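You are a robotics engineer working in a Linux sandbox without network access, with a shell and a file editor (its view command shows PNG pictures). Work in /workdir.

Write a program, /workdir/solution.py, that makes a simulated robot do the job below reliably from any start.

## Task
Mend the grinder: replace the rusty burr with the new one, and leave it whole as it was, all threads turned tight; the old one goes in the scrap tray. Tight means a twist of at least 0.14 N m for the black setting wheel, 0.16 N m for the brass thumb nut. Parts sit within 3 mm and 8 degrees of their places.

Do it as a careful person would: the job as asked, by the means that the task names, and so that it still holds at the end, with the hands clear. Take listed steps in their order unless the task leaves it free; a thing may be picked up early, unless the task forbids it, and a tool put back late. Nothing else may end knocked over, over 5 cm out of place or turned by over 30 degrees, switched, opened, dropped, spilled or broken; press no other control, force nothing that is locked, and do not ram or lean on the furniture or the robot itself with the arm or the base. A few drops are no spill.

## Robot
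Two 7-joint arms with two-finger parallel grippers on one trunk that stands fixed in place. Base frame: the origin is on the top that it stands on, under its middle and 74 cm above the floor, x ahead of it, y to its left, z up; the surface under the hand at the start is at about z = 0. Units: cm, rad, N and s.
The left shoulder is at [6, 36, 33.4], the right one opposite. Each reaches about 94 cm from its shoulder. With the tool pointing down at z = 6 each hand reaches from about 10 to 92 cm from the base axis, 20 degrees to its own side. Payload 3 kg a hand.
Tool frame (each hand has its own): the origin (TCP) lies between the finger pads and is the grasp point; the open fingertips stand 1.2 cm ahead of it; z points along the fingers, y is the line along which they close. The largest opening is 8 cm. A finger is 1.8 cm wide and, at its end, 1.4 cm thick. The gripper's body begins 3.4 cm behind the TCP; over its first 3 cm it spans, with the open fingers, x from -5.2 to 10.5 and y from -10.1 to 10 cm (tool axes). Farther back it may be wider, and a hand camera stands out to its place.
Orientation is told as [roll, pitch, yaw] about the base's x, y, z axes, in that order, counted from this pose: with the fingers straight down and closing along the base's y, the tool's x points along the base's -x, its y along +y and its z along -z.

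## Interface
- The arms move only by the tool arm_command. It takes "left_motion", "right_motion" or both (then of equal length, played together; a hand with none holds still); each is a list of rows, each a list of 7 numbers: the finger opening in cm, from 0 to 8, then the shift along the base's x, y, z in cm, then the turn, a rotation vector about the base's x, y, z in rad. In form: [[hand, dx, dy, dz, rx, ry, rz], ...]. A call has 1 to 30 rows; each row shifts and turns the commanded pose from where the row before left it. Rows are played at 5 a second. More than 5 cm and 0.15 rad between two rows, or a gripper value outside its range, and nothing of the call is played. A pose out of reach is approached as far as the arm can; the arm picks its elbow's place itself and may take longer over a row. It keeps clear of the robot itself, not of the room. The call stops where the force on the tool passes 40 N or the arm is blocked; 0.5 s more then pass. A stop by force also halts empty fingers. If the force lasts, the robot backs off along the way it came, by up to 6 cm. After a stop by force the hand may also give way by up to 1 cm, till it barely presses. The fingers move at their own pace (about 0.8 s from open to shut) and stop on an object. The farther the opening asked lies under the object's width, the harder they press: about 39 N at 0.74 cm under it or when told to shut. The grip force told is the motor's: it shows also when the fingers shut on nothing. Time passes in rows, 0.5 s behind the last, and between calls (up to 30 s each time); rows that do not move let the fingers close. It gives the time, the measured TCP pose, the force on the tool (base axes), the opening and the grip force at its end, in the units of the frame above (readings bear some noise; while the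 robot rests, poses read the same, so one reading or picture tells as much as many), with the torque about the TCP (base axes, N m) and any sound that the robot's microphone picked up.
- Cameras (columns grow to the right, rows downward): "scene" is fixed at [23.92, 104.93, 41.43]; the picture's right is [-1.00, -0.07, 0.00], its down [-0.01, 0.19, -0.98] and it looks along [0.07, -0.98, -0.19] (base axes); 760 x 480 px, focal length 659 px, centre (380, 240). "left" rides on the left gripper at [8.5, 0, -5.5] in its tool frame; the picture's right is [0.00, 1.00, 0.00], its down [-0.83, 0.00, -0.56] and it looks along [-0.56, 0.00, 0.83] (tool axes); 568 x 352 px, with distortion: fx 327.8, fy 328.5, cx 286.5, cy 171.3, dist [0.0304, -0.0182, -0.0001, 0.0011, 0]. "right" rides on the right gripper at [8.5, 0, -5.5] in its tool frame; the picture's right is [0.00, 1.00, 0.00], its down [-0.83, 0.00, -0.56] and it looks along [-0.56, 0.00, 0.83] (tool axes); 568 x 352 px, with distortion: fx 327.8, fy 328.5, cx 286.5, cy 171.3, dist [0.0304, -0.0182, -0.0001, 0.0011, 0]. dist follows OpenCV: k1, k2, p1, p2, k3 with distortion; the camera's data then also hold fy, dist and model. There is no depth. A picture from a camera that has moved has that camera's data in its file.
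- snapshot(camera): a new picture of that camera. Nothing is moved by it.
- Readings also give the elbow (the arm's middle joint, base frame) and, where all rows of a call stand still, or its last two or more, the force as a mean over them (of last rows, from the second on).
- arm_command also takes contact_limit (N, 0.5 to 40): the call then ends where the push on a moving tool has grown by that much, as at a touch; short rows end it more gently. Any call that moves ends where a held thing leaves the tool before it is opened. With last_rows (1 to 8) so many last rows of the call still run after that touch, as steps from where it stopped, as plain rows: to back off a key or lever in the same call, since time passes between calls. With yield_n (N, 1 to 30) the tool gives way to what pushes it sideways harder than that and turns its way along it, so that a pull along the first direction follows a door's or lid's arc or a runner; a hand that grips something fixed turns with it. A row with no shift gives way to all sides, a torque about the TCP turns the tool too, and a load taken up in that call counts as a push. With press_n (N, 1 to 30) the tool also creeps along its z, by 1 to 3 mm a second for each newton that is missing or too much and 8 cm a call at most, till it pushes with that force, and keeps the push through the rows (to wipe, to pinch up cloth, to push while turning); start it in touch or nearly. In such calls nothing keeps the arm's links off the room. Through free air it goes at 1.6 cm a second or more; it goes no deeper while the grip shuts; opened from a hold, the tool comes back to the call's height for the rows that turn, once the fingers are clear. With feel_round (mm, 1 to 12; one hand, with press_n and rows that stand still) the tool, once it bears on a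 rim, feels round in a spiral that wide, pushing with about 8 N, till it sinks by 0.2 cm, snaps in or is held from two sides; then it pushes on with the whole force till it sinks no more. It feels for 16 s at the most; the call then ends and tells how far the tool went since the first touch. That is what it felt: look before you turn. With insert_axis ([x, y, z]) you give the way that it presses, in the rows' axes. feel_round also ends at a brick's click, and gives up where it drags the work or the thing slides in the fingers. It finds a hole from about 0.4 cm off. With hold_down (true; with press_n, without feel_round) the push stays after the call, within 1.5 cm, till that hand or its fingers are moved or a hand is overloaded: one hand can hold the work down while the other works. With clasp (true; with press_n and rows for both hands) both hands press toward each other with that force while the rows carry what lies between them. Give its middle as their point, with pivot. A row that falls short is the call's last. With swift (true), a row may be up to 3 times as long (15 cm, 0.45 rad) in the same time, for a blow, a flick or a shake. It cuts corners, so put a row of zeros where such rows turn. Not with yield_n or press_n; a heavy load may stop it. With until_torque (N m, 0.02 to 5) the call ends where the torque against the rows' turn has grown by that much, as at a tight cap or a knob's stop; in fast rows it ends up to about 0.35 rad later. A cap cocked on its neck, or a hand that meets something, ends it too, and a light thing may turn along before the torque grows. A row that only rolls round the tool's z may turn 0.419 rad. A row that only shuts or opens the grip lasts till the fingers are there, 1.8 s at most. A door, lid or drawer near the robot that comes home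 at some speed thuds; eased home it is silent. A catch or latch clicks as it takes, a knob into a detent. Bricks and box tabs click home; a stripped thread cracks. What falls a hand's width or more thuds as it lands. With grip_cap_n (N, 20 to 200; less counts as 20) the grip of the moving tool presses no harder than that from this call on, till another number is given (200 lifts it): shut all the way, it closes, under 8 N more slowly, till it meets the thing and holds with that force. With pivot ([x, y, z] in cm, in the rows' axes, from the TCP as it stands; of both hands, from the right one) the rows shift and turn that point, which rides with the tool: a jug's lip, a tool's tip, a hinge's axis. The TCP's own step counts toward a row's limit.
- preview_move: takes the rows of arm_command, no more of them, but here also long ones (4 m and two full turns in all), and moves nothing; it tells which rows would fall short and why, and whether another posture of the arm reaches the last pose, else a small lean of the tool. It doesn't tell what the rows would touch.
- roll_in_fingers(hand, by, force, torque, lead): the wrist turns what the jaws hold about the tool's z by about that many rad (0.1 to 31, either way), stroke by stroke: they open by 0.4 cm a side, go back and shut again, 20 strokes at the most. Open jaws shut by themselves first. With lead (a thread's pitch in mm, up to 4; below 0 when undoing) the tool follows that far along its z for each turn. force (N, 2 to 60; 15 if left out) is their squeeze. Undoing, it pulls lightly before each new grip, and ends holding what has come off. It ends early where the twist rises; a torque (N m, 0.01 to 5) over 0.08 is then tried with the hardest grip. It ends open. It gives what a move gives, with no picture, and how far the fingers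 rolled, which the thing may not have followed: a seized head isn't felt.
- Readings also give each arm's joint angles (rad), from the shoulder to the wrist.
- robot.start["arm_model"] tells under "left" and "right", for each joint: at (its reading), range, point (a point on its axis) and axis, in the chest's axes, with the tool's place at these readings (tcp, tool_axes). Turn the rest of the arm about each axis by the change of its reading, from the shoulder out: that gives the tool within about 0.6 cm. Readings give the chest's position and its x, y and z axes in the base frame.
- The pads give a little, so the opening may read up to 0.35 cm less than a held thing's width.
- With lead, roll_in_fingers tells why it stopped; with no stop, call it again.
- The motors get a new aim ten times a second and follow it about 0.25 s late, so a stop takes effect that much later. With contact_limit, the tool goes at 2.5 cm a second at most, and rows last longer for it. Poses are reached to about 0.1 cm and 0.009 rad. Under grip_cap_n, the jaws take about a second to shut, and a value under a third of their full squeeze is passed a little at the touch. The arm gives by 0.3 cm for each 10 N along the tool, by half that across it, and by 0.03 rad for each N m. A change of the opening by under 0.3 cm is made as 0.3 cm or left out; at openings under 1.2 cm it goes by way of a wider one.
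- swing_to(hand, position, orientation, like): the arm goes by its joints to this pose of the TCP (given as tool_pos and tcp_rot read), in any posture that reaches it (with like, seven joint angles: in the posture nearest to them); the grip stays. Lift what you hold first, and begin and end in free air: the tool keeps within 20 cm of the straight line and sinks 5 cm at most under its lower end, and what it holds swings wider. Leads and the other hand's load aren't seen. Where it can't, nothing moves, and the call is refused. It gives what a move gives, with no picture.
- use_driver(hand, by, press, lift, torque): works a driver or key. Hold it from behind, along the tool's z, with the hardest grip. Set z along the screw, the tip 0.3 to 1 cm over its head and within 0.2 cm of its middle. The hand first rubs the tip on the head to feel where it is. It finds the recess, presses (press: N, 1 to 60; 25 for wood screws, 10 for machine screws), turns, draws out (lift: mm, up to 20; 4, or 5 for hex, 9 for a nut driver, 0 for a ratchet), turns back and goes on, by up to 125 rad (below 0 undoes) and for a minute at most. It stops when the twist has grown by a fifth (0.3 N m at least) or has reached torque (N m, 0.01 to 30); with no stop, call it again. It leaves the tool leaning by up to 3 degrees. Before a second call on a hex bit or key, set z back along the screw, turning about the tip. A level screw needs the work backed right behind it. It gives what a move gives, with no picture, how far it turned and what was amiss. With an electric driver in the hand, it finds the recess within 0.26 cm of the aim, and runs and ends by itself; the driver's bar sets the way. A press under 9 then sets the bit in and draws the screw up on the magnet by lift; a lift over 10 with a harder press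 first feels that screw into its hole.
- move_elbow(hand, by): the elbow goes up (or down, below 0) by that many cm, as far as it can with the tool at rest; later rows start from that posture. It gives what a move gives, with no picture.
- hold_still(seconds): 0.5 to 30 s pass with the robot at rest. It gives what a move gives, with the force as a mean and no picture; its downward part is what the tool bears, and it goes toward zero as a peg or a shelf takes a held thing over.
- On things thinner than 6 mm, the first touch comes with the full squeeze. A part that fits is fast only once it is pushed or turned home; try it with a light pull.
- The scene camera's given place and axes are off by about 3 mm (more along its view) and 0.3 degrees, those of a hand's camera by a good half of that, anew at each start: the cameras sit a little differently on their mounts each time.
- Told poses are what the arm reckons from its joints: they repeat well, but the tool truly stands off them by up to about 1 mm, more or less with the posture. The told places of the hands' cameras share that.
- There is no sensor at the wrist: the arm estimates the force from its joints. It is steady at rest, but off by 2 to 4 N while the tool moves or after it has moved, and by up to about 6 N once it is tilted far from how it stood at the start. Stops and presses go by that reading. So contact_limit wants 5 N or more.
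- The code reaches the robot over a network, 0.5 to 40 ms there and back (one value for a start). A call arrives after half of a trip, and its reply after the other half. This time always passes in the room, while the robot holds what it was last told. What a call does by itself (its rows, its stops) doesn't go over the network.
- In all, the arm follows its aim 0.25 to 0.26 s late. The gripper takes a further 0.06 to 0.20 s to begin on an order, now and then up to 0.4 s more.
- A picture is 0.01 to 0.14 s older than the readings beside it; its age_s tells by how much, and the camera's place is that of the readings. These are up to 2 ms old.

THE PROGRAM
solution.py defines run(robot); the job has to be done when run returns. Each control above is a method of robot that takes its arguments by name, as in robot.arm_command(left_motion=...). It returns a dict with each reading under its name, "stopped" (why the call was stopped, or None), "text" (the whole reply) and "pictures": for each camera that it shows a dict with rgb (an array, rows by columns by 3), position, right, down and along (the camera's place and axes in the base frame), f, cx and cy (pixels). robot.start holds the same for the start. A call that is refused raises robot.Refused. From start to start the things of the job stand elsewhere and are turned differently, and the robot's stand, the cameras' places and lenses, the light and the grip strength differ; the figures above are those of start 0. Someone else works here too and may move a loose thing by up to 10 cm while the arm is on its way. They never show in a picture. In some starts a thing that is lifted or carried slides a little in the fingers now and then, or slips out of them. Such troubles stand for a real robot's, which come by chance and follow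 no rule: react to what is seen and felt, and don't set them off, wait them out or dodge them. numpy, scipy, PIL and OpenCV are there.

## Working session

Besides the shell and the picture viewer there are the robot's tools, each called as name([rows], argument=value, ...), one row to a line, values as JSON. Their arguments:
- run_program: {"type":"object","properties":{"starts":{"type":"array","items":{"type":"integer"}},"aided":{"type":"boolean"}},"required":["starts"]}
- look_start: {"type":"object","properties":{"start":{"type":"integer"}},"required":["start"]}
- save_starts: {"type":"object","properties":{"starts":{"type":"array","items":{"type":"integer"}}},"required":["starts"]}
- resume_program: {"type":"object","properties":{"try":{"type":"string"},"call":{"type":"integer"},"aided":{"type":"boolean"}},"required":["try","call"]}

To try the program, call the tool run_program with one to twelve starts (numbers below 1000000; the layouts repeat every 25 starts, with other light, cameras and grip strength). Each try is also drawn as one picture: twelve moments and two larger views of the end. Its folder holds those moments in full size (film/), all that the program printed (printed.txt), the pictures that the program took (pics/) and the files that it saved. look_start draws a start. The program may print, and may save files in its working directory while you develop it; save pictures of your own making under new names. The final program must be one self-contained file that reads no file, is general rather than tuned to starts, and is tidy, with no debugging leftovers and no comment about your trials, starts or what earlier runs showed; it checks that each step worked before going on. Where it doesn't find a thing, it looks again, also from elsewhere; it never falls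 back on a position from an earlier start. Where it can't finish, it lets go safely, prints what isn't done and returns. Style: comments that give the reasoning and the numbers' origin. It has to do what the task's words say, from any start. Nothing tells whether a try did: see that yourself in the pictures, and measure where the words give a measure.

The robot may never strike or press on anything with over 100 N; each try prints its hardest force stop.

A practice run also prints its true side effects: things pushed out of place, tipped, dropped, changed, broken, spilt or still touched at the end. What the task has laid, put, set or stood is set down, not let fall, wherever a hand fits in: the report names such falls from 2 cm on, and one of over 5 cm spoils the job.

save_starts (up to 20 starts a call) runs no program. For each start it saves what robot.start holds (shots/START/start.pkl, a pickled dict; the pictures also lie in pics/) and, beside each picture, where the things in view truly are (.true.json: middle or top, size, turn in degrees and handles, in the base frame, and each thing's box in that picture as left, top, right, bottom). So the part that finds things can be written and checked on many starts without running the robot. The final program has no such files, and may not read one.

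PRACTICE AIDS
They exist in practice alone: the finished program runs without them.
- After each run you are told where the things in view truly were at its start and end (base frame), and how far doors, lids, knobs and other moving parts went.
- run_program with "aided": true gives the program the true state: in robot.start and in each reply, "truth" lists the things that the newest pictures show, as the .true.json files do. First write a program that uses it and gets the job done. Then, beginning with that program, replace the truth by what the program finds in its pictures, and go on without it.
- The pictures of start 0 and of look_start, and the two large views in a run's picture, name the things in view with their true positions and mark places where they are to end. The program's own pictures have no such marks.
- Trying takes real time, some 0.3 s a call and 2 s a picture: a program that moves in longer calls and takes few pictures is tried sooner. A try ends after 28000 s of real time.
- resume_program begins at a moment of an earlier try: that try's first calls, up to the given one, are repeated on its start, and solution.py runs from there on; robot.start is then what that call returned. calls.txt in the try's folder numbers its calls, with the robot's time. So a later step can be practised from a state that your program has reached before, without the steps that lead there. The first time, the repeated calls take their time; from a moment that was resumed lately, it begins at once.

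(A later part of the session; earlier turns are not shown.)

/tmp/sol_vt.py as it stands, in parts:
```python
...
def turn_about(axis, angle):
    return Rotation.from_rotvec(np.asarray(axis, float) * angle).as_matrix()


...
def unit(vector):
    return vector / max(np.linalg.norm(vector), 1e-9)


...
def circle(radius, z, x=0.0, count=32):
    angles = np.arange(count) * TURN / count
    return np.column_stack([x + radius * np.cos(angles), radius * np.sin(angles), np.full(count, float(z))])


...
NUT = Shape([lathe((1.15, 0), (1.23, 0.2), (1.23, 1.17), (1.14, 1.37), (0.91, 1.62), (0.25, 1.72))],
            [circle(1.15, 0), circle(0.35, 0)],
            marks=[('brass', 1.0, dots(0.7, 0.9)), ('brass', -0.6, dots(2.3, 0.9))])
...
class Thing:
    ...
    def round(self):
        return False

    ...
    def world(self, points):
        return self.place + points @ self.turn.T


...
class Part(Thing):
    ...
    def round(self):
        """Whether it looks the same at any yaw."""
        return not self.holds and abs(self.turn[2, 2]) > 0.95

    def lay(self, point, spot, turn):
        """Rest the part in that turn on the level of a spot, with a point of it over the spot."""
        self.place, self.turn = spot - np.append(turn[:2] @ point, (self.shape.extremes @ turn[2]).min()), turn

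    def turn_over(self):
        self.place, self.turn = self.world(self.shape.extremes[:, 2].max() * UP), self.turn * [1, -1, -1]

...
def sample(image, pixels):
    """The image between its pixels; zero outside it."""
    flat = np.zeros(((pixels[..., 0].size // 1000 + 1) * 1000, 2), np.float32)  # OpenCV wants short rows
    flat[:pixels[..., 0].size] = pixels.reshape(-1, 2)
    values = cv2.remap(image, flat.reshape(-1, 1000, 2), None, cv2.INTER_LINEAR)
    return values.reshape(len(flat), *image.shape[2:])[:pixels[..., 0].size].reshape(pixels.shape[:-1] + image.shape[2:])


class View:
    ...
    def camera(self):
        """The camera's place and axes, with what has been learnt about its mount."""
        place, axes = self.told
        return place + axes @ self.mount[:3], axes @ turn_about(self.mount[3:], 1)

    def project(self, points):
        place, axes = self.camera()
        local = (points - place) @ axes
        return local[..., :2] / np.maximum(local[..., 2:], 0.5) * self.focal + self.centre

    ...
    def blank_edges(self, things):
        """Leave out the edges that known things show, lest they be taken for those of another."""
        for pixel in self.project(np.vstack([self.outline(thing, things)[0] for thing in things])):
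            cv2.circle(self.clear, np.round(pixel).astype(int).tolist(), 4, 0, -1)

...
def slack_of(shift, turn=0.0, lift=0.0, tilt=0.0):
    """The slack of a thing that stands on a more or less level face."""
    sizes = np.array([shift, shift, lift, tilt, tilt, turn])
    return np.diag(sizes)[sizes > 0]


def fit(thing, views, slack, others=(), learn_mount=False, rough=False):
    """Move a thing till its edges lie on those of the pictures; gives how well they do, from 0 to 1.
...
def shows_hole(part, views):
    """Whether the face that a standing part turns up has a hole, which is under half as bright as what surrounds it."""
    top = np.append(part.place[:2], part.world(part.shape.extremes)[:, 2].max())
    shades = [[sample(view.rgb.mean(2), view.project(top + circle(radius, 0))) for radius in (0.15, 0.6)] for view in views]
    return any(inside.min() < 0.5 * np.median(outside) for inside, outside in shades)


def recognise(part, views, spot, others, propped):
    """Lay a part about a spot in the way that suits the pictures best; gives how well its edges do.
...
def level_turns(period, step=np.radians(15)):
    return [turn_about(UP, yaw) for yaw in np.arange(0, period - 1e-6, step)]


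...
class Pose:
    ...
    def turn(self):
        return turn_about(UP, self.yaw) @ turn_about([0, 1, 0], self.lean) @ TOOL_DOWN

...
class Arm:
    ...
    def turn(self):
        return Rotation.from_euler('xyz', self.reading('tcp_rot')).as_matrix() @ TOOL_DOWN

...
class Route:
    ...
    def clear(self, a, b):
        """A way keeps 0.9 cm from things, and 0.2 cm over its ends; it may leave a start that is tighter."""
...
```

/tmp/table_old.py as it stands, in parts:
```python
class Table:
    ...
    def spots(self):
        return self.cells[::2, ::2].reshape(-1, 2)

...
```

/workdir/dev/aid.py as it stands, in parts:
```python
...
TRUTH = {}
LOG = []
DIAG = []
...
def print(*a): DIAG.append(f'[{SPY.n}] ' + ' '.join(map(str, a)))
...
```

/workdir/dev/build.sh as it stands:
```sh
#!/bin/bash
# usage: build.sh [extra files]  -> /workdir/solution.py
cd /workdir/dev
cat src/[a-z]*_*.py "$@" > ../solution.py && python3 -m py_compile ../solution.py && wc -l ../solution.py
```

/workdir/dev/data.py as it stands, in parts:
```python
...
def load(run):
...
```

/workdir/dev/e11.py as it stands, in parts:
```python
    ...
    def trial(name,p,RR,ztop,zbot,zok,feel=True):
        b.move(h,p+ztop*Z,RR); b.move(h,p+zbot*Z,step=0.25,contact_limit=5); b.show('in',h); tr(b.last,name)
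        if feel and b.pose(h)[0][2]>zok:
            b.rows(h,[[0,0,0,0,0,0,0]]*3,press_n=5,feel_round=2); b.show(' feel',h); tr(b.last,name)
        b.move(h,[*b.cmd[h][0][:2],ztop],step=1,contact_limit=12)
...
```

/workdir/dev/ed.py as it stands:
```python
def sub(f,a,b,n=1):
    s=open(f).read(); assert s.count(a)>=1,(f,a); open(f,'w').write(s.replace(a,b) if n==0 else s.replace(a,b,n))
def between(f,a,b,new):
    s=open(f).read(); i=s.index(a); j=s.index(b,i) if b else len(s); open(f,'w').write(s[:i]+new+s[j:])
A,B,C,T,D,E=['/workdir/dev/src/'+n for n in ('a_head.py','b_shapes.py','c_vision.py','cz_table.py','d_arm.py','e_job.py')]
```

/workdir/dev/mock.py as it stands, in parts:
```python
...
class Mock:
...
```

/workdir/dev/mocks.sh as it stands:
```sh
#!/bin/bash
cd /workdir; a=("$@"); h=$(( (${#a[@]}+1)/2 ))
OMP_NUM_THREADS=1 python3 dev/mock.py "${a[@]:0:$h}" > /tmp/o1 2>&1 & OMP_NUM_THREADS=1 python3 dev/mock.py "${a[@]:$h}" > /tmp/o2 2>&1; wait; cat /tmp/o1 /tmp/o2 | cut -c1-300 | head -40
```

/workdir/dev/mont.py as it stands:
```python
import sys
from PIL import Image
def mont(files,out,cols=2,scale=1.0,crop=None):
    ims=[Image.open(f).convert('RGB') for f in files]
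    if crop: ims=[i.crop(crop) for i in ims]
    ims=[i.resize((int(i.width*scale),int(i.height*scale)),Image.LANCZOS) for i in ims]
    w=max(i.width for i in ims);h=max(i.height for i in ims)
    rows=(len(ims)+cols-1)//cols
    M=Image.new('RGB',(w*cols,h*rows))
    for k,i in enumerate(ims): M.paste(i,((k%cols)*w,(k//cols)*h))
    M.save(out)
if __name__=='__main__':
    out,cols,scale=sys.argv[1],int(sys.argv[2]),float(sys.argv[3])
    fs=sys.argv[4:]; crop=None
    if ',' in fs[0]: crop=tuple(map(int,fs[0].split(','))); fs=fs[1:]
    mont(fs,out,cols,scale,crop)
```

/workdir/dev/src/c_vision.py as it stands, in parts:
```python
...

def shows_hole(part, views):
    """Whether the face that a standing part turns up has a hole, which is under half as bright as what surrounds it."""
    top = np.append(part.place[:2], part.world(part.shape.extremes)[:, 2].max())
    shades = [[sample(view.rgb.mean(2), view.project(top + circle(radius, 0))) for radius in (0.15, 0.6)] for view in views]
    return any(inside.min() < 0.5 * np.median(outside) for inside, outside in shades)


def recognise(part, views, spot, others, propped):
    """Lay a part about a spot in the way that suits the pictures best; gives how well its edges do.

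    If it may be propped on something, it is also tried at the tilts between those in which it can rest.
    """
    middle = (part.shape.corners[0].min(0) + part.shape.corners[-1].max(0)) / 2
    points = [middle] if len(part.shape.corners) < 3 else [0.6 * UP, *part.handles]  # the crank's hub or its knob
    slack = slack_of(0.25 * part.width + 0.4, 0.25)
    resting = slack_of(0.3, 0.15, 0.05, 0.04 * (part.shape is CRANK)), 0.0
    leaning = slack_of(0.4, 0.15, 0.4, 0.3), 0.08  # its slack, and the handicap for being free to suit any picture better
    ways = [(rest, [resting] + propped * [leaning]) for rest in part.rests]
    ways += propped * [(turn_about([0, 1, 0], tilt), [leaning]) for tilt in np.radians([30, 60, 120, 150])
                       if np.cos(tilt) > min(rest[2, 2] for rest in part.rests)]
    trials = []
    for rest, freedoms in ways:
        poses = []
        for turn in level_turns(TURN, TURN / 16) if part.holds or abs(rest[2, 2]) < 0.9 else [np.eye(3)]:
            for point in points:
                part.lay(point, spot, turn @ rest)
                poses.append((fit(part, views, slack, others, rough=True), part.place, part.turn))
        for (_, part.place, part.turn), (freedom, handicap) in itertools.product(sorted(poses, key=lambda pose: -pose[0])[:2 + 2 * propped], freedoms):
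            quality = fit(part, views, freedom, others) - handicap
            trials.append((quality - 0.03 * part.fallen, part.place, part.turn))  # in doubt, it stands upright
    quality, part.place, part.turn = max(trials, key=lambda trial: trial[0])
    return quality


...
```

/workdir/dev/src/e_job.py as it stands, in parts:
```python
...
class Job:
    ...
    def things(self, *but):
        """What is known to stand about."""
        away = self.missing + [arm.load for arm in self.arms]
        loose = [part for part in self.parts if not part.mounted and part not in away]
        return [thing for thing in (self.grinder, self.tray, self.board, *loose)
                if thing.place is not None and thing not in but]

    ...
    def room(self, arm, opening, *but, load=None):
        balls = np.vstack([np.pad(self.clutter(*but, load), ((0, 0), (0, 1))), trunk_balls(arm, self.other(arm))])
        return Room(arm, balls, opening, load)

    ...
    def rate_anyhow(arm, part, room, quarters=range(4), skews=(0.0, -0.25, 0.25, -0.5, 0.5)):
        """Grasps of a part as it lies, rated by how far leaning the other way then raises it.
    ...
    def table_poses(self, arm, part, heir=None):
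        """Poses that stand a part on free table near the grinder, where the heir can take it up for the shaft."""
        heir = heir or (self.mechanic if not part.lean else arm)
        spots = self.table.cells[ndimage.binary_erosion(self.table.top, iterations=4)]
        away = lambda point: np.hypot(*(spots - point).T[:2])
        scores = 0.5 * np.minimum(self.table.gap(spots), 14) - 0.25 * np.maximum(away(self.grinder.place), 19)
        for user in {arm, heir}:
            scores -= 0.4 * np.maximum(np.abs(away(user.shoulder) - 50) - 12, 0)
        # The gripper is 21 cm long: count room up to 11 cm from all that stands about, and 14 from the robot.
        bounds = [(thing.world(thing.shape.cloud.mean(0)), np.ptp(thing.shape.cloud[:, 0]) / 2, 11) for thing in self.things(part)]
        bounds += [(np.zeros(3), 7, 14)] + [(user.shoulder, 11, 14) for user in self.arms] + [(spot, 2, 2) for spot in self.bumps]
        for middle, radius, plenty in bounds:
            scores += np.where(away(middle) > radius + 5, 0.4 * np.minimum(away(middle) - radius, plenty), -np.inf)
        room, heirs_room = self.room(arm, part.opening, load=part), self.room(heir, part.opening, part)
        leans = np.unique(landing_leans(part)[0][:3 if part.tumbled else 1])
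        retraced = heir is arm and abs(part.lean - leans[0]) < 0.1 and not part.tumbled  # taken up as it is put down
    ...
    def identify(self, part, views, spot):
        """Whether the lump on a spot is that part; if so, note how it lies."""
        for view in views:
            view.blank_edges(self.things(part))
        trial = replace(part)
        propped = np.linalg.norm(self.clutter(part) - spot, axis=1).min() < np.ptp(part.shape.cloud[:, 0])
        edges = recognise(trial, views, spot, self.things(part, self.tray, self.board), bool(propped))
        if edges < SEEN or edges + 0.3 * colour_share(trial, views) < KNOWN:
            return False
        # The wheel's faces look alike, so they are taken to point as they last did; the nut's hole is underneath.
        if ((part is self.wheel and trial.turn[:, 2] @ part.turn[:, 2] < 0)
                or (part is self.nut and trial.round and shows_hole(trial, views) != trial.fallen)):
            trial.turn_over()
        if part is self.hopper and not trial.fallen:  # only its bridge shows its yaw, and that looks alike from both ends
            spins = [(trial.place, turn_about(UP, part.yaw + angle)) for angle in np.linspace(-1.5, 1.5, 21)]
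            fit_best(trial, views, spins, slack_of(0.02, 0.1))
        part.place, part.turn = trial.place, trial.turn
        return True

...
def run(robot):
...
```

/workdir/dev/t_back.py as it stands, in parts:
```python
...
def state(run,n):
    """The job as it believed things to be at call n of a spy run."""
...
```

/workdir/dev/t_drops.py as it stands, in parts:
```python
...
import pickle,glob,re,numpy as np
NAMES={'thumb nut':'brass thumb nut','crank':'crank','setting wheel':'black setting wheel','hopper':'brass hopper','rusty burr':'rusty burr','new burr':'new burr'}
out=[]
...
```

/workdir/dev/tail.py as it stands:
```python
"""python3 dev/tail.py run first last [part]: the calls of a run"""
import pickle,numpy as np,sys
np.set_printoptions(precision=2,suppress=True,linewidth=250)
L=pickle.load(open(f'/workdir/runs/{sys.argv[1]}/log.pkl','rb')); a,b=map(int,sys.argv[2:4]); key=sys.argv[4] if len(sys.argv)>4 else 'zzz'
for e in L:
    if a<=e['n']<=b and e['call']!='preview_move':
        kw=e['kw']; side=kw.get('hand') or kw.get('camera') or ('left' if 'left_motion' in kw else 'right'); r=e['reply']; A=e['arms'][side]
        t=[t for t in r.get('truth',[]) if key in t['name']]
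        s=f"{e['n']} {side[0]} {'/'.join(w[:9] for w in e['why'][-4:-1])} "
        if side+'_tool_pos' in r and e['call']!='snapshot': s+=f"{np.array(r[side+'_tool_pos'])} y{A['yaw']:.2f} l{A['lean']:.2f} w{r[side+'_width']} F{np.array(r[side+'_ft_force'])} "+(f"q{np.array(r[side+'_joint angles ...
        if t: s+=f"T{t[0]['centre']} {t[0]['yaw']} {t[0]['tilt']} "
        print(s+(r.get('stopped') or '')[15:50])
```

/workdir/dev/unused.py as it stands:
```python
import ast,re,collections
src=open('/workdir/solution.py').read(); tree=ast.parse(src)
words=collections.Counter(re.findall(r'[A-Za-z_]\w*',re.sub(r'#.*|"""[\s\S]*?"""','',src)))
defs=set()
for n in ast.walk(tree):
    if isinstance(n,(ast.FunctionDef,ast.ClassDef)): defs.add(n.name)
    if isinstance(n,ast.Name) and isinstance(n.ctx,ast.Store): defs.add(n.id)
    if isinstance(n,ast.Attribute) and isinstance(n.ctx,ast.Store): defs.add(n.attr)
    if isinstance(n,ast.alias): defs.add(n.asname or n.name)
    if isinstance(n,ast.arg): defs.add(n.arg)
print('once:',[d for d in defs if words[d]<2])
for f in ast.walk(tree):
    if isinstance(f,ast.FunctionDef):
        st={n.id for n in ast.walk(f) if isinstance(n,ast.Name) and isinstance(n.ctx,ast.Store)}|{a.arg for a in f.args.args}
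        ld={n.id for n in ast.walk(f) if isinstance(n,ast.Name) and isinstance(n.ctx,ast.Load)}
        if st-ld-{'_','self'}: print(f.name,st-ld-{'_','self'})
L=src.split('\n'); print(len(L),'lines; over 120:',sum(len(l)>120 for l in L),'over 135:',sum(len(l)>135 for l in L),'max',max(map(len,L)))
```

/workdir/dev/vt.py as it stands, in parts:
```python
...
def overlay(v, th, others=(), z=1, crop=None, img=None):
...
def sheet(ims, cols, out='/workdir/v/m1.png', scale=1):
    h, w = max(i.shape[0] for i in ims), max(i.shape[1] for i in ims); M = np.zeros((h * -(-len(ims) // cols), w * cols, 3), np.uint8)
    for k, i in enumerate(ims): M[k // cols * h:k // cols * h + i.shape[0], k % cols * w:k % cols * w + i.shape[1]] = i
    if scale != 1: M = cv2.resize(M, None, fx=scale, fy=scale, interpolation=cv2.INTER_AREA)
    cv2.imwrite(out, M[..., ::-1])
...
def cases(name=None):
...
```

```bash
cd /workdir && python3 - <<'E'
import sys; sys.path.insert(0,'dev')
from data import load
import subprocess
D=load('runs/044_start83'); F=[d['file'] for d in D if d['n']>205]; print([(d['n'],d['side']) for d in D if d['n']>205])
subprocess.run(['python3','dev/mont.py','v/a.png','3','0.8',*F[:9]])
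E
python3 dev/tail.py 044_start83 232 246 | cut -c1-150
```

```text
[(209, 'right'), (213, 'right'), (217, 'right'), (237, 'left'), (240, 'left'), (253, 'left'), (257, 'left'), (264, 'left')]
232 l take/reach_for/open [35.   28.58 48.04] y-0.25 l0.00 w4.42 F[-1.7 -1.1 -2. ] 
234 l travel_to/travel/play [10.86 -1.85 47.98] y-3.17 l-0.30 w4.42 F[ 1.2 -0.4 -0.9] 
235 l travel_to/travel/play [10.95 -1.88  8.29] y-3.17 l-0.30 w4.42 F[ 0.  -1.2 -0.8] 
237 l take/reach_for/see 
238 l reach_for/move/play [10.63 -1.79  8.28] y-3.17 l-0.30 w4.42 F[ 0.6 -2.  -1.3] 
239 l reach_for/move/play [10.69 -1.86  2.27] y-3.17 l-0.30 w4.44 F[-0.2  1.7  2.2] 
240 l take/reach_for/see 
241 l settle/move/play [10.1  -1.73  2.28] y-3.17 l-0.30 w4.42 F[ 2.8 -0.3  2.3] 
242 l shift/move/play [10.12 -1.57  2.27] y-3.17 l-0.30 w4.4 F[ 1.9 -0.7  2.1] 
243 l shift/move/play [10.11 -1.55  2.25] y-3.17 l-0.30 w4.4 F[ 1.9 -0.9  2.3] 
244 l bring/take/grip [10.12 -1.52  2.26] y-3.17 l-0.30 w2.79 F[1.5 0.1 4.8] 
245 l recover/withdraw/open [10.12 -1.52  2.27] y-3.17 l-0.30 w3.98 F[ 1.2 -0.4  0.3] 
246 l withdraw/move/play [10.09 -1.53  8.95] y-3.17 l-0.30 w3.98 F[ 1.5 -1.  -1.2] 
```

View /workdir/v/a.png

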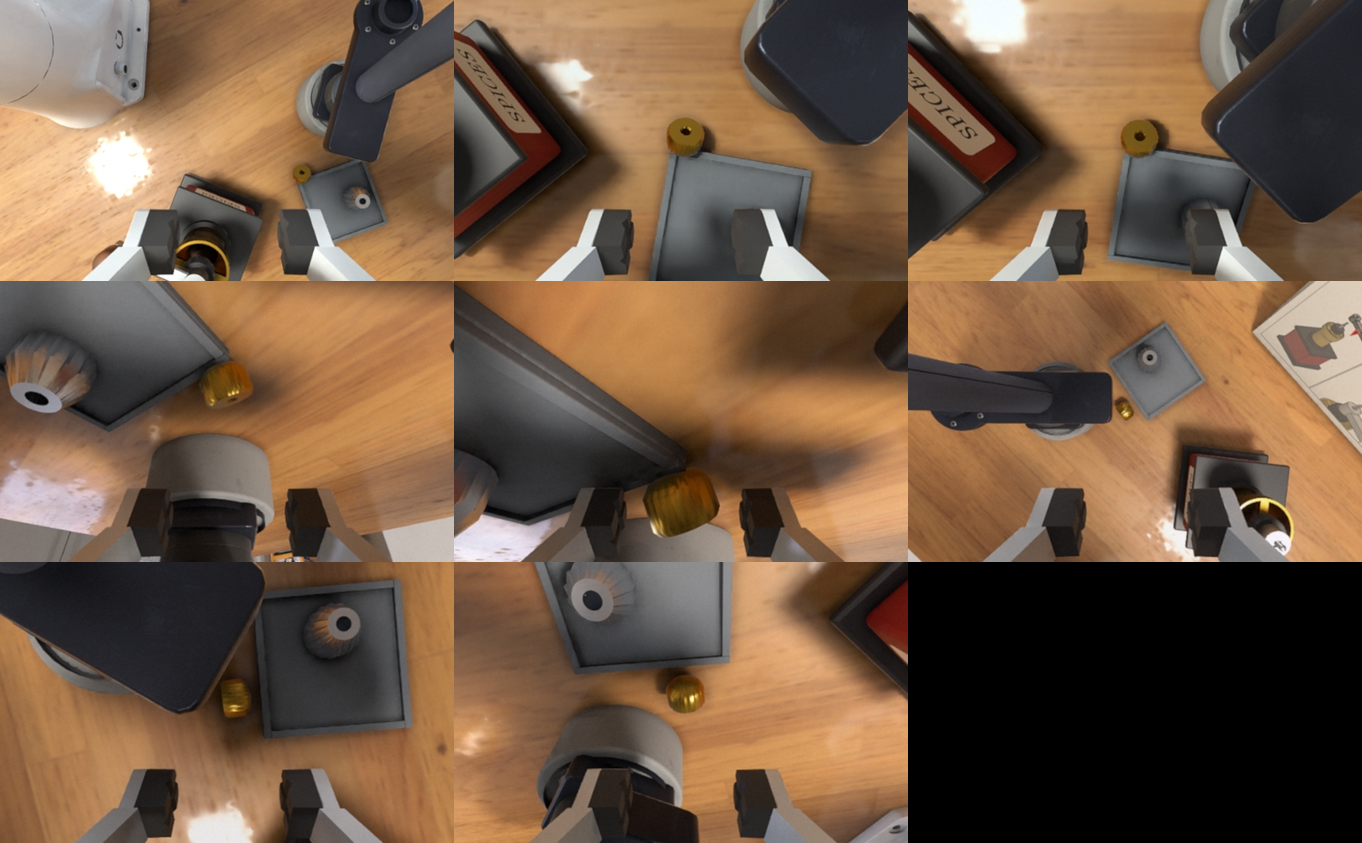

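```bash
cd /workdir && cat > /tmp/t.py <<'E'
import sys; sys.path.insert(0,'/workdir/dev')
from t_back import *
import itertools,time
j,D,V,L=state('/workdir/runs/044_start83',266); p=j.nut; print(p.place,p.turn[:,2], j.board.place)
for arm in j.arms:
    balls=j.room(arm,p.opening).balls
    for name,but in (('all',()),('no nut',(p,)),('no board',(j.board,)),('no board,nut',(j.board,p)),('no burr',(j.board,j.new)),('nothing',(j.board,j.new,j.grinder,p))):
        G=j.rate_anyhow(arm,p,j.room(arm,p.opening,*but)); print(arm.side,name,len(G),[(round(m,1),round(q.yaw,1),round(q.lean,1)) for m,q in sorted(G,key=lambda x:-x[0])[:3]])
E
python3 /tmp/t.py | sed 's/np.float64//g' | cut -c1-200
```

```text
[ 7.79 -1.66  1.21] [0.8  0.61 0.  ] [13.07  4.87  0.  ]
left all 0 []
left no nut 0 []
left no board 0 []
left no board,nut 0 []
left no burr 0 []
left nothing 1 [((-8.2), (-0.4), (0.9))]
right all 0 []
right no nut 0 []
right no board 0 []
right no board,nut 0 []
right no burr 0 []
right nothing 1 [((-8.2), (-0.4), (0.9))]
```

```bash
cd /workdir && cat > /tmp/t.py <<'E'
import sys; sys.path.insert(0,'/workdir/dev')
from t_back import *
j,D,V,L=state('/workdir/runs/044_start83',215); p=j.nut; j.missing=[p]
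W=[v for v in V if v.d['n'] in (213,217)]
for v in W: v.blank_edges(j.things(p))
oth=j.things(p,j.tray,j.board); ims=[]
for tilt in (0,30,60,120,150,180):
    best=[]
    for turn in S.level_turns(S.TURN,S.TURN/16):
        t=S.replace(p); t.lay(np.array([0,0,.86]),np.array([11.,-1.9,0]),turn@S.turn_about([0,1,0],np.radians(tilt)))
        r=S.fit(t,W,S.slack_of(1.0,.25),oth,rough=True); q=S.fit(t,W,S.slack_of(.4,.15,.4,.3),oth); best.append((q,r,t))
    q,r,t=max(best,key=lambda b:b[0]); print(tilt,round(q,2),'rough',round(r,2),'best rough',round(max(b[1] for b in best),2),round(np.degrees(t.tilt)),t.world(np.array([0,0,.86])),S.shows_hole(t,W))
    ims+= [overlay(v,t,oth,z=4,crop=110) for v in W]
sheet(ims,6,'/workdir/v/a.png')
print([ (c['name'],c.get('run')) for c,*_ in cases('thumb nut')][:3], sum(1 for _ in cases('thumb nut')))
c=next(cases('thumb nut'))[0]; print(c.keys())
E
python3 /tmp/t.py | cut -c1-300; cat dev/t_prop.py | head -30
```

```text
0 0.69 rough 0.56 best rough 0.56 12 [10.83 -1.98  1.34] False
30 0.7 rough 0.65 best rough 0.65 28 [10.82 -1.98  1.51] False
60 0.69 rough 0.64 best rough 0.65 56 [10.76 -1.84  1.5 ] False
120 0.66 rough 0.45 best rough 0.51 144 [10.97 -1.86  1.26] True
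150 0.68 rough 0.49 best rough 0.65 150 [10.95 -1.87  1.26] True
180 0.68 rough 0.52 best rough 0.52 152 [10.95 -1.88  1.24] True
[('thumb nut', 'runs/027_start53'), ('thumb nut', 'runs/028_start40'), ('thumb nut', 'runs/028_start40')] 25
dict_keys(['run', 'n', 'name', 'q', 'at', 'tilt', 'true', 'true_tilt', 'first', 'D', 'B'])
import sys; sys.path.insert(0,'/workdir/dev')
from vt import *
from data import load_clean
D=load_clean('/workdir/runs/032_start122'); V={d['n']:v for d,v in zip(D,views(D))}
j=S.Job.__new__(S.Job); j.arms=[]; j.missing=[]
j.grinder,j.tray,j.board=S.Thing('grinder',S.BODY),S.Thing('scrap tray',S.TRAY),S.Thing('board',S.BOARD); j.parts=S.make_parts(); j.nut,j.crank,j.wheel,j.hopper,j.rusty,j.new=j.parts
j.table=S.Table([V[n] for n in (6,7,10,11)]); j.grinder.stand([22.4,-13.6,0],np.radians(-44)); j.tray.stand([53.4,-34.1,0],np.radians(-43)); j.board.stand([14,5,0],np.radians(-50)); j.new.stand([14.7,5.6,.6])
j.nut.mounted=j.crank.mounted=j.wheel.mounted=False; j.restack()
j.crank.stand(np.array([33.6,-30,0])-3.585*S.heading(np.radians(-15)),np.radians(-15))
j.table.wall_in([j.grinder,j.tray,j.board],[(0,0),(6,36),(6,-36)]); j.missing=[j.wheel]; j.wheel.stand([35,-20,17])
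j.nut.stand([35,-20,0]); print('nut',S.fit_best(j.nut,[V[108]],[(p,np.eye(3)) for p in S.grid((35,-20),5,.7)],S.slack_of(.6)),j.nut.place)
if __name__=='__main__':
    spots=S.grid(j.nut.place,6,.5)
    for n in (190,194,198,213,222,226,230):
        sc=j.lumps(j.wheel,[V[n]],spots); k=np.argmax(sc); print(n,round(sc[k],2),spots[k])
    ims=[]
    for pair in ((194,222),(226,230),(198,194),(222,230)):
        vs=[V[n] for n in pair]; sc=j.lumps(j.wheel,vs,spots); k=np.argmax(sc); j.wheel.stand([35,-20,17])
        import time; t0=time.time(); ok=j.identify(j.wheel,vs,spots[k]); w=j.wheel
        print(pair,round(sc[k],2),ok,w.world(w.shape.extremes.mean(0)),round(np.degrees(w.tilt)),w.turn[:,2],'%.2f'%S.fit(S.replace(w),vs,S.slack_of(.01),[j.nut]),'low %.2f'%w.world(w.shape.extremes)[:,2].min(),'%.1fs'%(time.time()-t0))
        ims+=[overlay(v,w,[j.nut],3,90) for v in vs]
    sheet(ims,8)
```

View /workdir/v/a.png

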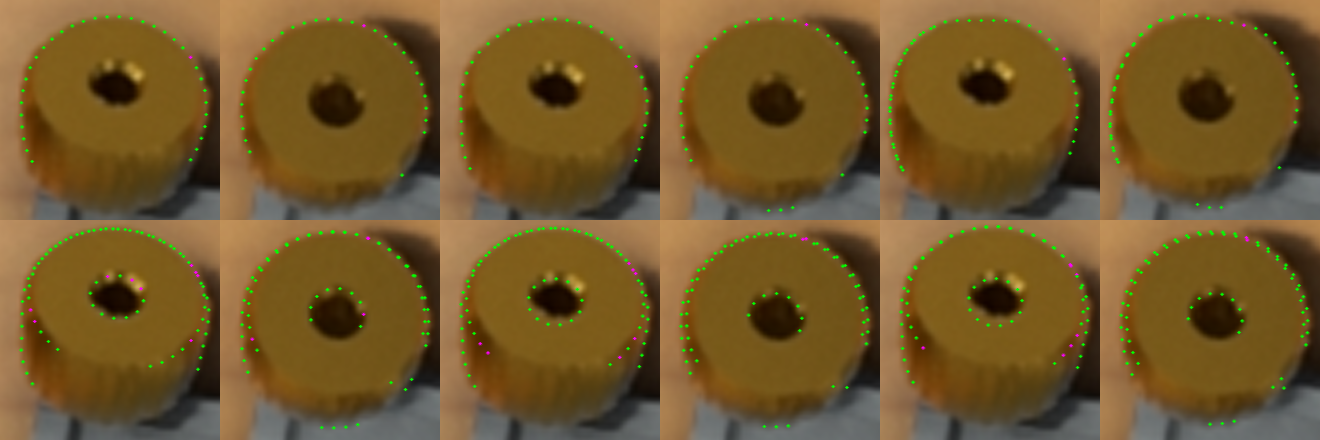

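```bash
cd /workdir && cat > dev/t_nut.py <<'E'
import sys; sys.path.insert(0,'/workdir/dev')
from t_back import *
class J: pass
out=[]
for c,V,p,g in cases('thumb nut'):
    if np.linalg.norm(np.array(c['at'])[:2]-np.array(c['true'])[:2])>2: continue
    row=[]
    for propped in (0,1):
        j=S.Job.__new__(S.Job); j.nut=p; j.wheel=j.hopper=j.tray=j.board=None; j.things=lambda *b:[g]; spot=np.array([*c['true'][:2],0. if c['true'][2]<5 else 7.04])
        j.clutter=lambda *b:spot[None]+(0 if propped else 50); q=S.replace(p); j.nut=q
        ok=j.identify(q,V,spot); row.append(round(np.degrees(q.tilt)) if ok else None)
    out.append((c['true_tilt'],*row))
print(out)
j,D,V,L=state('/workdir/runs/044_start83',215); p=j.nut; j.missing=[p]
print(j.identify(p,[v for v in V if v.d['n'] in (213,217)],np.array([11.,-1.9,0])),np.degrees(p.tilt))
E
python3 dev/t_nut.py | cut -c1-700
python3 - <<'E'
import sys; sys.path.insert(0,'dev')
from ed import *
between(C,"def shows_hole(part, views):","def recognise(",'''def hole_evidence(nut, views):
    """1 if the nut's hole shows where it should, -1 if it does not, and 0 if that face is turned away.

    By its outline the nut is all but a ball; the hole is under half as bright as the face round it.
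    """
    shades = [[sample(view.rgb.mean(2), view.project(nut.world(circle(radius, 0)))) for radius in (0.15, 0.6)]
              for view in views if unit(nut.place - view.camera()[0]) @ nut.turn[:, 2] > 0.6]
    return max([np.sign(0.5 * np.median(outside) - inside.min()) for inside, outside in shades], default=0)


''')
sub(C,"""            quality = fit(part, views, freedom, others) - handicap
            trials.append((quality - 0.03 * part.fallen, part.place, part.turn))  # in doubt, it stands upright
    quality, part.place, part.turn = max(trials, key=lambda trial: trial[0])
""","""            quality = fit(part, views, freedom, others) - handicap - 0.03 * part.fallen  # in doubt, it stands upright
            trials.append((quality + 0.15 * (part.shape is NUT and hole_evidence(part, views)), quality, part.place, part.turn))
    _, quality, part.place, part.turn = max(trials, key=lambda trial: trial[0])
""")
sub(E,"""        # The wheel's faces look alike, so they are taken to point as they last did; the nut's hole is underneath.
        if ((part is self.wheel and trial.turn[:, 2] @ part.turn[:, 2] < 0)
                or (part is self.nut and trial.round and shows_hole(trial, views) != trial.fallen)):
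            trial.turn_over()
""","""        if part is self.wheel and trial.turn[:, 2] @ part.turn[:, 2] < 0:
            trial.turn_over()  # its faces look alike, so they are taken to point as they last did
""")
E
python3 dev/t_nut.py | cut -c1-700
```

```text
[(0, 0, 0), (90, 90, 90), (180, 180, 180), (180, 180, 180), (180, 180, 180), (90, 90, 90), (0, 0, 0), (0, 0, 0), (90, 90, 90), (90, 90, 90), (152, 180, 180), (0, 0, 0), (90, 90, 90), (0, 0, 0), (0, 0, 0), (90, 90, 90), (0, 0, 0), (90, 90, 90), (90, 90, 90), (180, 180, 180), (90, 90, 90), (0, 0, 0), (0, 0, 0), (180, 180, 180)]
True 11.781437184049887
[(0, 0, 0), (90, 90, 90), (180, 180, 180), (180, 180, 180), (180, 180, 180), (90, 90, 90), (0, 0, 0), (0, 0, 0), (90, 90, 90), (90, 90, 90), (152, 180, 180), (0, 0, 0), (90, 90, 90), (0, 0, 0), (0, 0, 0), (90, 90, 90), (0, 0, 0), (90, 90, 90), (90, 90, 90), (180, 180, 180), (90, 90, 90), (0, 0, 0), (0, 0, 0), (180, 180, 180)]
True 151.0833466885494
```

```bash
cd /workdir; cat > dev/t_park.py <<'E'
"""Where the planner parks the four parts (mock, take-off only)."""
import sys; sys.path.insert(0,'/workdir/dev')
import mock, itertools, io, contextlib, numpy as np
S=mock.S
class J(S.Job):
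    def steps(s): return itertools.islice(S.Job.steps(s),5)
S.JOB=J
for n in map(int,sys.argv[1:]):
    S.TRUTH.clear(); S.LOG.clear(); S.DIAG.clear(); m=mock.Mock(n)
    with contextlib.redirect_stdout(io.StringIO()): S.run(m)
    j=S.SPY.job; print(n,j.mechanic.side[0],'g',j.grinder.place[:2].round().astype(int),*[f'{p.name[:6]} {p.place[0]:.0f},{p.place[1]:.0f}' for p in j.parts[:4]],S.DIAG[-1][-14:],flush=True)
E
dev/build.sh aid.py; export OMP_NUM_THREADS=1; (timeout 560 python3 dev/t_park.py $(seq 25 36) > /tmp/p1 2>&1 & timeout 560 python3 dev/t_park.py $(seq 37 46) 49 122 > /tmp/p2 2>&1; wait); cat /tmp/p1 /tmp/p2 | cut -c1-150 | tee /tmp/park0
```

```text
2008 ../solution.py
25 r g [28 21] thumb  29,4 crank 17,8 settin 39,11 hopper 23,7 5] DONE cpu 30
26 l g [27 -7] thumb  27,-23 crank 39,-20 settin 13,-16 hopper 38,-12 7] DONE cpu 32
27 l g [29 -6] thumb  27,-23 crank 15,-15 settin 39,-17 hopper 36,-27 7] DONE cpu 26
28 l g [25 -4] thumb  12,-17 crank 36,-18 settin 24,-21 hopper 40,-13 7] DONE cpu 29
29 l g [ 21 -11] thumb  39,-16 crank 32,-26 settin 32,-6 hopper 28,-21 5] DONE cpu 32
30 r g [12 16] thumb  30,14 crank 24,2 settin 32,2 hopper 28,21 5] DONE cpu 31
31 l g [22 -9] thumb  40,-7 crank 36,-19 settin 41,-15 hopper 28,1 6] DONE cpu 33
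32 r g [17 16] thumb  31,3 crank 21,-1 settin 33,15 hopper 32,-4 5] DONE cpu 26
33 l g [ 22 -12] thumb  38,-18 crank 30,-27 settin 6,-19 hopper 23,-1 5] DONE cpu 34
34 l g [22 -9] thumb  39,-16 crank 29,-23 settin 9,-19 hopper 33,-5 5] DONE cpu 33
35 r g [22 20] thumb  32,4 crank 21,1 settin 37,12 hopper 36,19 6] DONE cpu 32
36 l g [ 23 -12] thumb  41,-15 crank 33,-25 settin 29,3 hopper 38,-6 6] DONE cpu 31
37 r g [17 13] thumb  30,-0 crank 34,12 settin 21,-3 hopper 34,19 5] DONE cpu 31
38 r g [13 16] thumb  31,13 crank 24,2 settin 34,1 hopper 28,22 5] DONE cpu 30
39 l g [ 19 -16] thumb  30,-1 crank 35,-19 settin 36,-12 hopper 30,-31 5] DONE cpu 26
40 l g [ 23 -18] thumb  40,-18 crank 35,-29 settin 29,-4 hopper 13,-13 5] DONE cpu 30
41 l g [25 -5] thumb  12,-17 crank 31,-21 settin 39,-15 hopper 29,-28 5] DONE cpu 32
42 r g [17 14] thumb  29,-1 crank 34,11 settin 21,-2 hopper 36,-9 6] DONE cpu 34
43 l g [ 24 -13] thumb  41,-15 crank 31,-28 settin 9,-19 hopper 38,-23 5] DONE cpu 37
44 r g [20 21] thumb  31,5 crank 37,17 settin 20,2 hopper 28,-5 5] DONE cpu 30
45 l g [ 18 -16] thumb  36,-18 crank 26,-2 settin 30,-28 hopper 36,-11 5] DONE cpu 30
46 l g [23 -7] thumb  40,-12 crank 31,-21 settin 10,-18 hopper 38,-18 5] DONE cpu 35
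49 l g [ 19 -24] thumb  26,-8 crank 35,-19 settin 19,-7 hopper 33,-33 9] DONE cpu 28
122 l g [ 22 -14] thumb  37,-21 crank 30,-29 settin 39,-14 hopper 10,-18 9] DONE cpu 44
```

```bash
cd /workdir && python3 - <<'E'
import sys; sys.path.insert(0,'dev')
from ed import *
sub(E,"""        for user in {arm, heir}:
            scores -=""","""        scores -= 0.2 * np.maximum(20 - spots[:, 0], 0)  # the nooks between the robot's feet are near the table's edge
        for user in {arm, heir}:
            scores -=""")
E
dev/build.sh aid.py; export OMP_NUM_THREADS=1; (timeout 560 python3 dev/t_park.py 25 26 27 28 33 34 > /tmp/p1 2>&1 & timeout 560 python3 dev/t_park.py 40 41 43 46 122 > /tmp/p2 2>&1; wait); cat /tmp/p1 /tmp/p2 | cut -c1-150
```

```text
2009 ../solution.py
25 r g [28 21] thumb  29,4 crank 18,9 settin 39,11 hopper 21,3 5] DONE cpu 26
26 l g [27 -7] thumb  27,-23 crank 39,-20 settin 14,-16 hopper 38,-12 7] DONE cpu 29
27 l g [29 -6] thumb  27,-23 crank 37,-21 settin 18,-14 hopper 45,-11 5] DONE cpu 30
28 l g [25 -4] thumb  41,-14 crank 27,-22 settin 35,-25 hopper 13,-16 5] DONE cpu 32
33 l g [ 22 -13] thumb  38,-18 crank 30,-27 settin 33,-22 hopper 32,-7 5] DONE cpu 32
34 l g [22 -9] thumb  39,-16 crank 29,-23 settin 40,-8 hopper 27,5 5] DONE cpu 28
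40 l g [ 23 -18] thumb  40,-18 crank 35,-29 settin 29,-4 hopper 19,-8 5] DONE cpu 31
41 l g [25 -5] thumb  20,-22 crank 39,-15 settin 28,-22 hopper 16,-13 7] DONE cpu 32
43 l g [ 24 -13] thumb  41,-15 crank 31,-28 settin 38,-23 hopper 31,1 5] DONE cpu 34
46 l g [23 -7] thumb  40,-12 crank 31,-21 settin 36,-23 hopper 11,-18 5] DONE cpu 31
122 l g [ 22 -14] thumb  37,-21 crank 30,-29 settin 39,-14 hopper 26,-2 9] DONE cpu 43
```

```bash
cd /workdir && timeout 575 dev/mocks.sh $(seq 25 46) 49 122 2>&1 | cut -c1-120 | tail -30
```

```text
25 rrrrrrrrrrrr WHOLE [443] DONE cpu 42 leaf 2.5 t 600 calls 443 retries 0 []
26 llllllllllll WHOLE [443] DONE cpu 43 leaf 5.7 t 605 calls 443 retries 0 []
27 llllllllllll WHOLE [444] DONE cpu 55 leaf 4.7 t 586 calls 444 retries 0 []
28 llllllllllll WHOLE [441] DONE cpu 43 leaf 2.2 t 582 calls 441 retries 0 []
29 llllllllllll WHOLE [443] DONE cpu 44 leaf 3.7 t 597 calls 443 retries 0 []
30 rrrrrrlrrrrr WHOLE [461] DONE cpu 43 leaf 4.7 t 622 calls 461 retries 0 []
31 llllllllllll WHOLE [445] DONE cpu 41 leaf 2.6 t 589 calls 445 retries 0 []
32 rrrrrrrrrrrr WHOLE [442] DONE cpu 34 leaf 3.2 t 594 calls 442 retries 0 []
33 llllllllllll WHOLE [442] DONE cpu 44 leaf 2.0 t 586 calls 442 retries 0 []
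34 llllllllllll WHOLE [441] DONE cpu 44 leaf 3.9 t 580 calls 441 retries 0 []
35 rrrrrrlrrrrr WHOLE [462] DONE cpu 45 leaf 4.3 t 624 calls 462 retries 0 []
36 llllllllllll WHOLE [443] DONE cpu 42 leaf 4.4 t 588 calls 443 retries 0 []
37 rrrrrrrrrrrr WHOLE [441] DONE cpu 43 leaf 5.0 t 592 calls 441 retries 0 []
38 rrrrrrlrrrrr WHOLE [460] DONE cpu 43 leaf 4.5 t 620 calls 460 retries 0 []
39 llllllllllll WHOLE [444] DONE cpu 42 leaf 1.6 t 587 calls 444 retries 0 []
40 lllllrrlllll WHOLE [462] DONE cpu 41 leaf 2.1 t 621 calls 462 retries 0 []
41 llllllrlllll WHOLE [464] DONE cpu 45 leaf 2.3 t 630 calls 464 retries 0 []
42 rrrrrrrrrrrr WHOLE [443] DONE cpu 44 leaf 5.8 t 595 calls 443 retries 0 []
43 llllllllllll WHOLE [444] DONE cpu 45 leaf 3.7 t 587 calls 444 retries 0 []
44 rrrrrrlrrrrr WHOLE [460] DONE cpu 36 leaf 5.3 t 627 calls 460 retries 0 []
45 llllllllllll WHOLE [442] DONE cpu 37 leaf 4.6 t 582 calls 442 retries 0 []
46 llllllllllll WHOLE [442] DONE cpu 47 leaf 2.7 t 586 calls 442 retries 0 []
49 llllllllllll WHOLE [560] DONE cpu 41 leaf 3.2 t 697 calls 560 retries 0 []
122 lllllrrlllll WHOLE [476] DONE cpu 57 leaf 2.9 t 626 calls 476 retries 1 []
```

```bash
cd /workdir && python3 dev/unused.py | tail -3; dev/build.sh && cp solution.py /tmp/clean_045.py && rm -rf /tmp/src_045 && cp -r dev/src /tmp/src_045 && grep -nE "truth|Spy|pickle|open\(" solution.py | grep -v "arm.open\|self.open\|def open" | head
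```

```text
once: ['__getattr__']
run {'SPY'}
2010 lines; over 120: 51 over 135: 10 max 272
1935 ../solution.py
```

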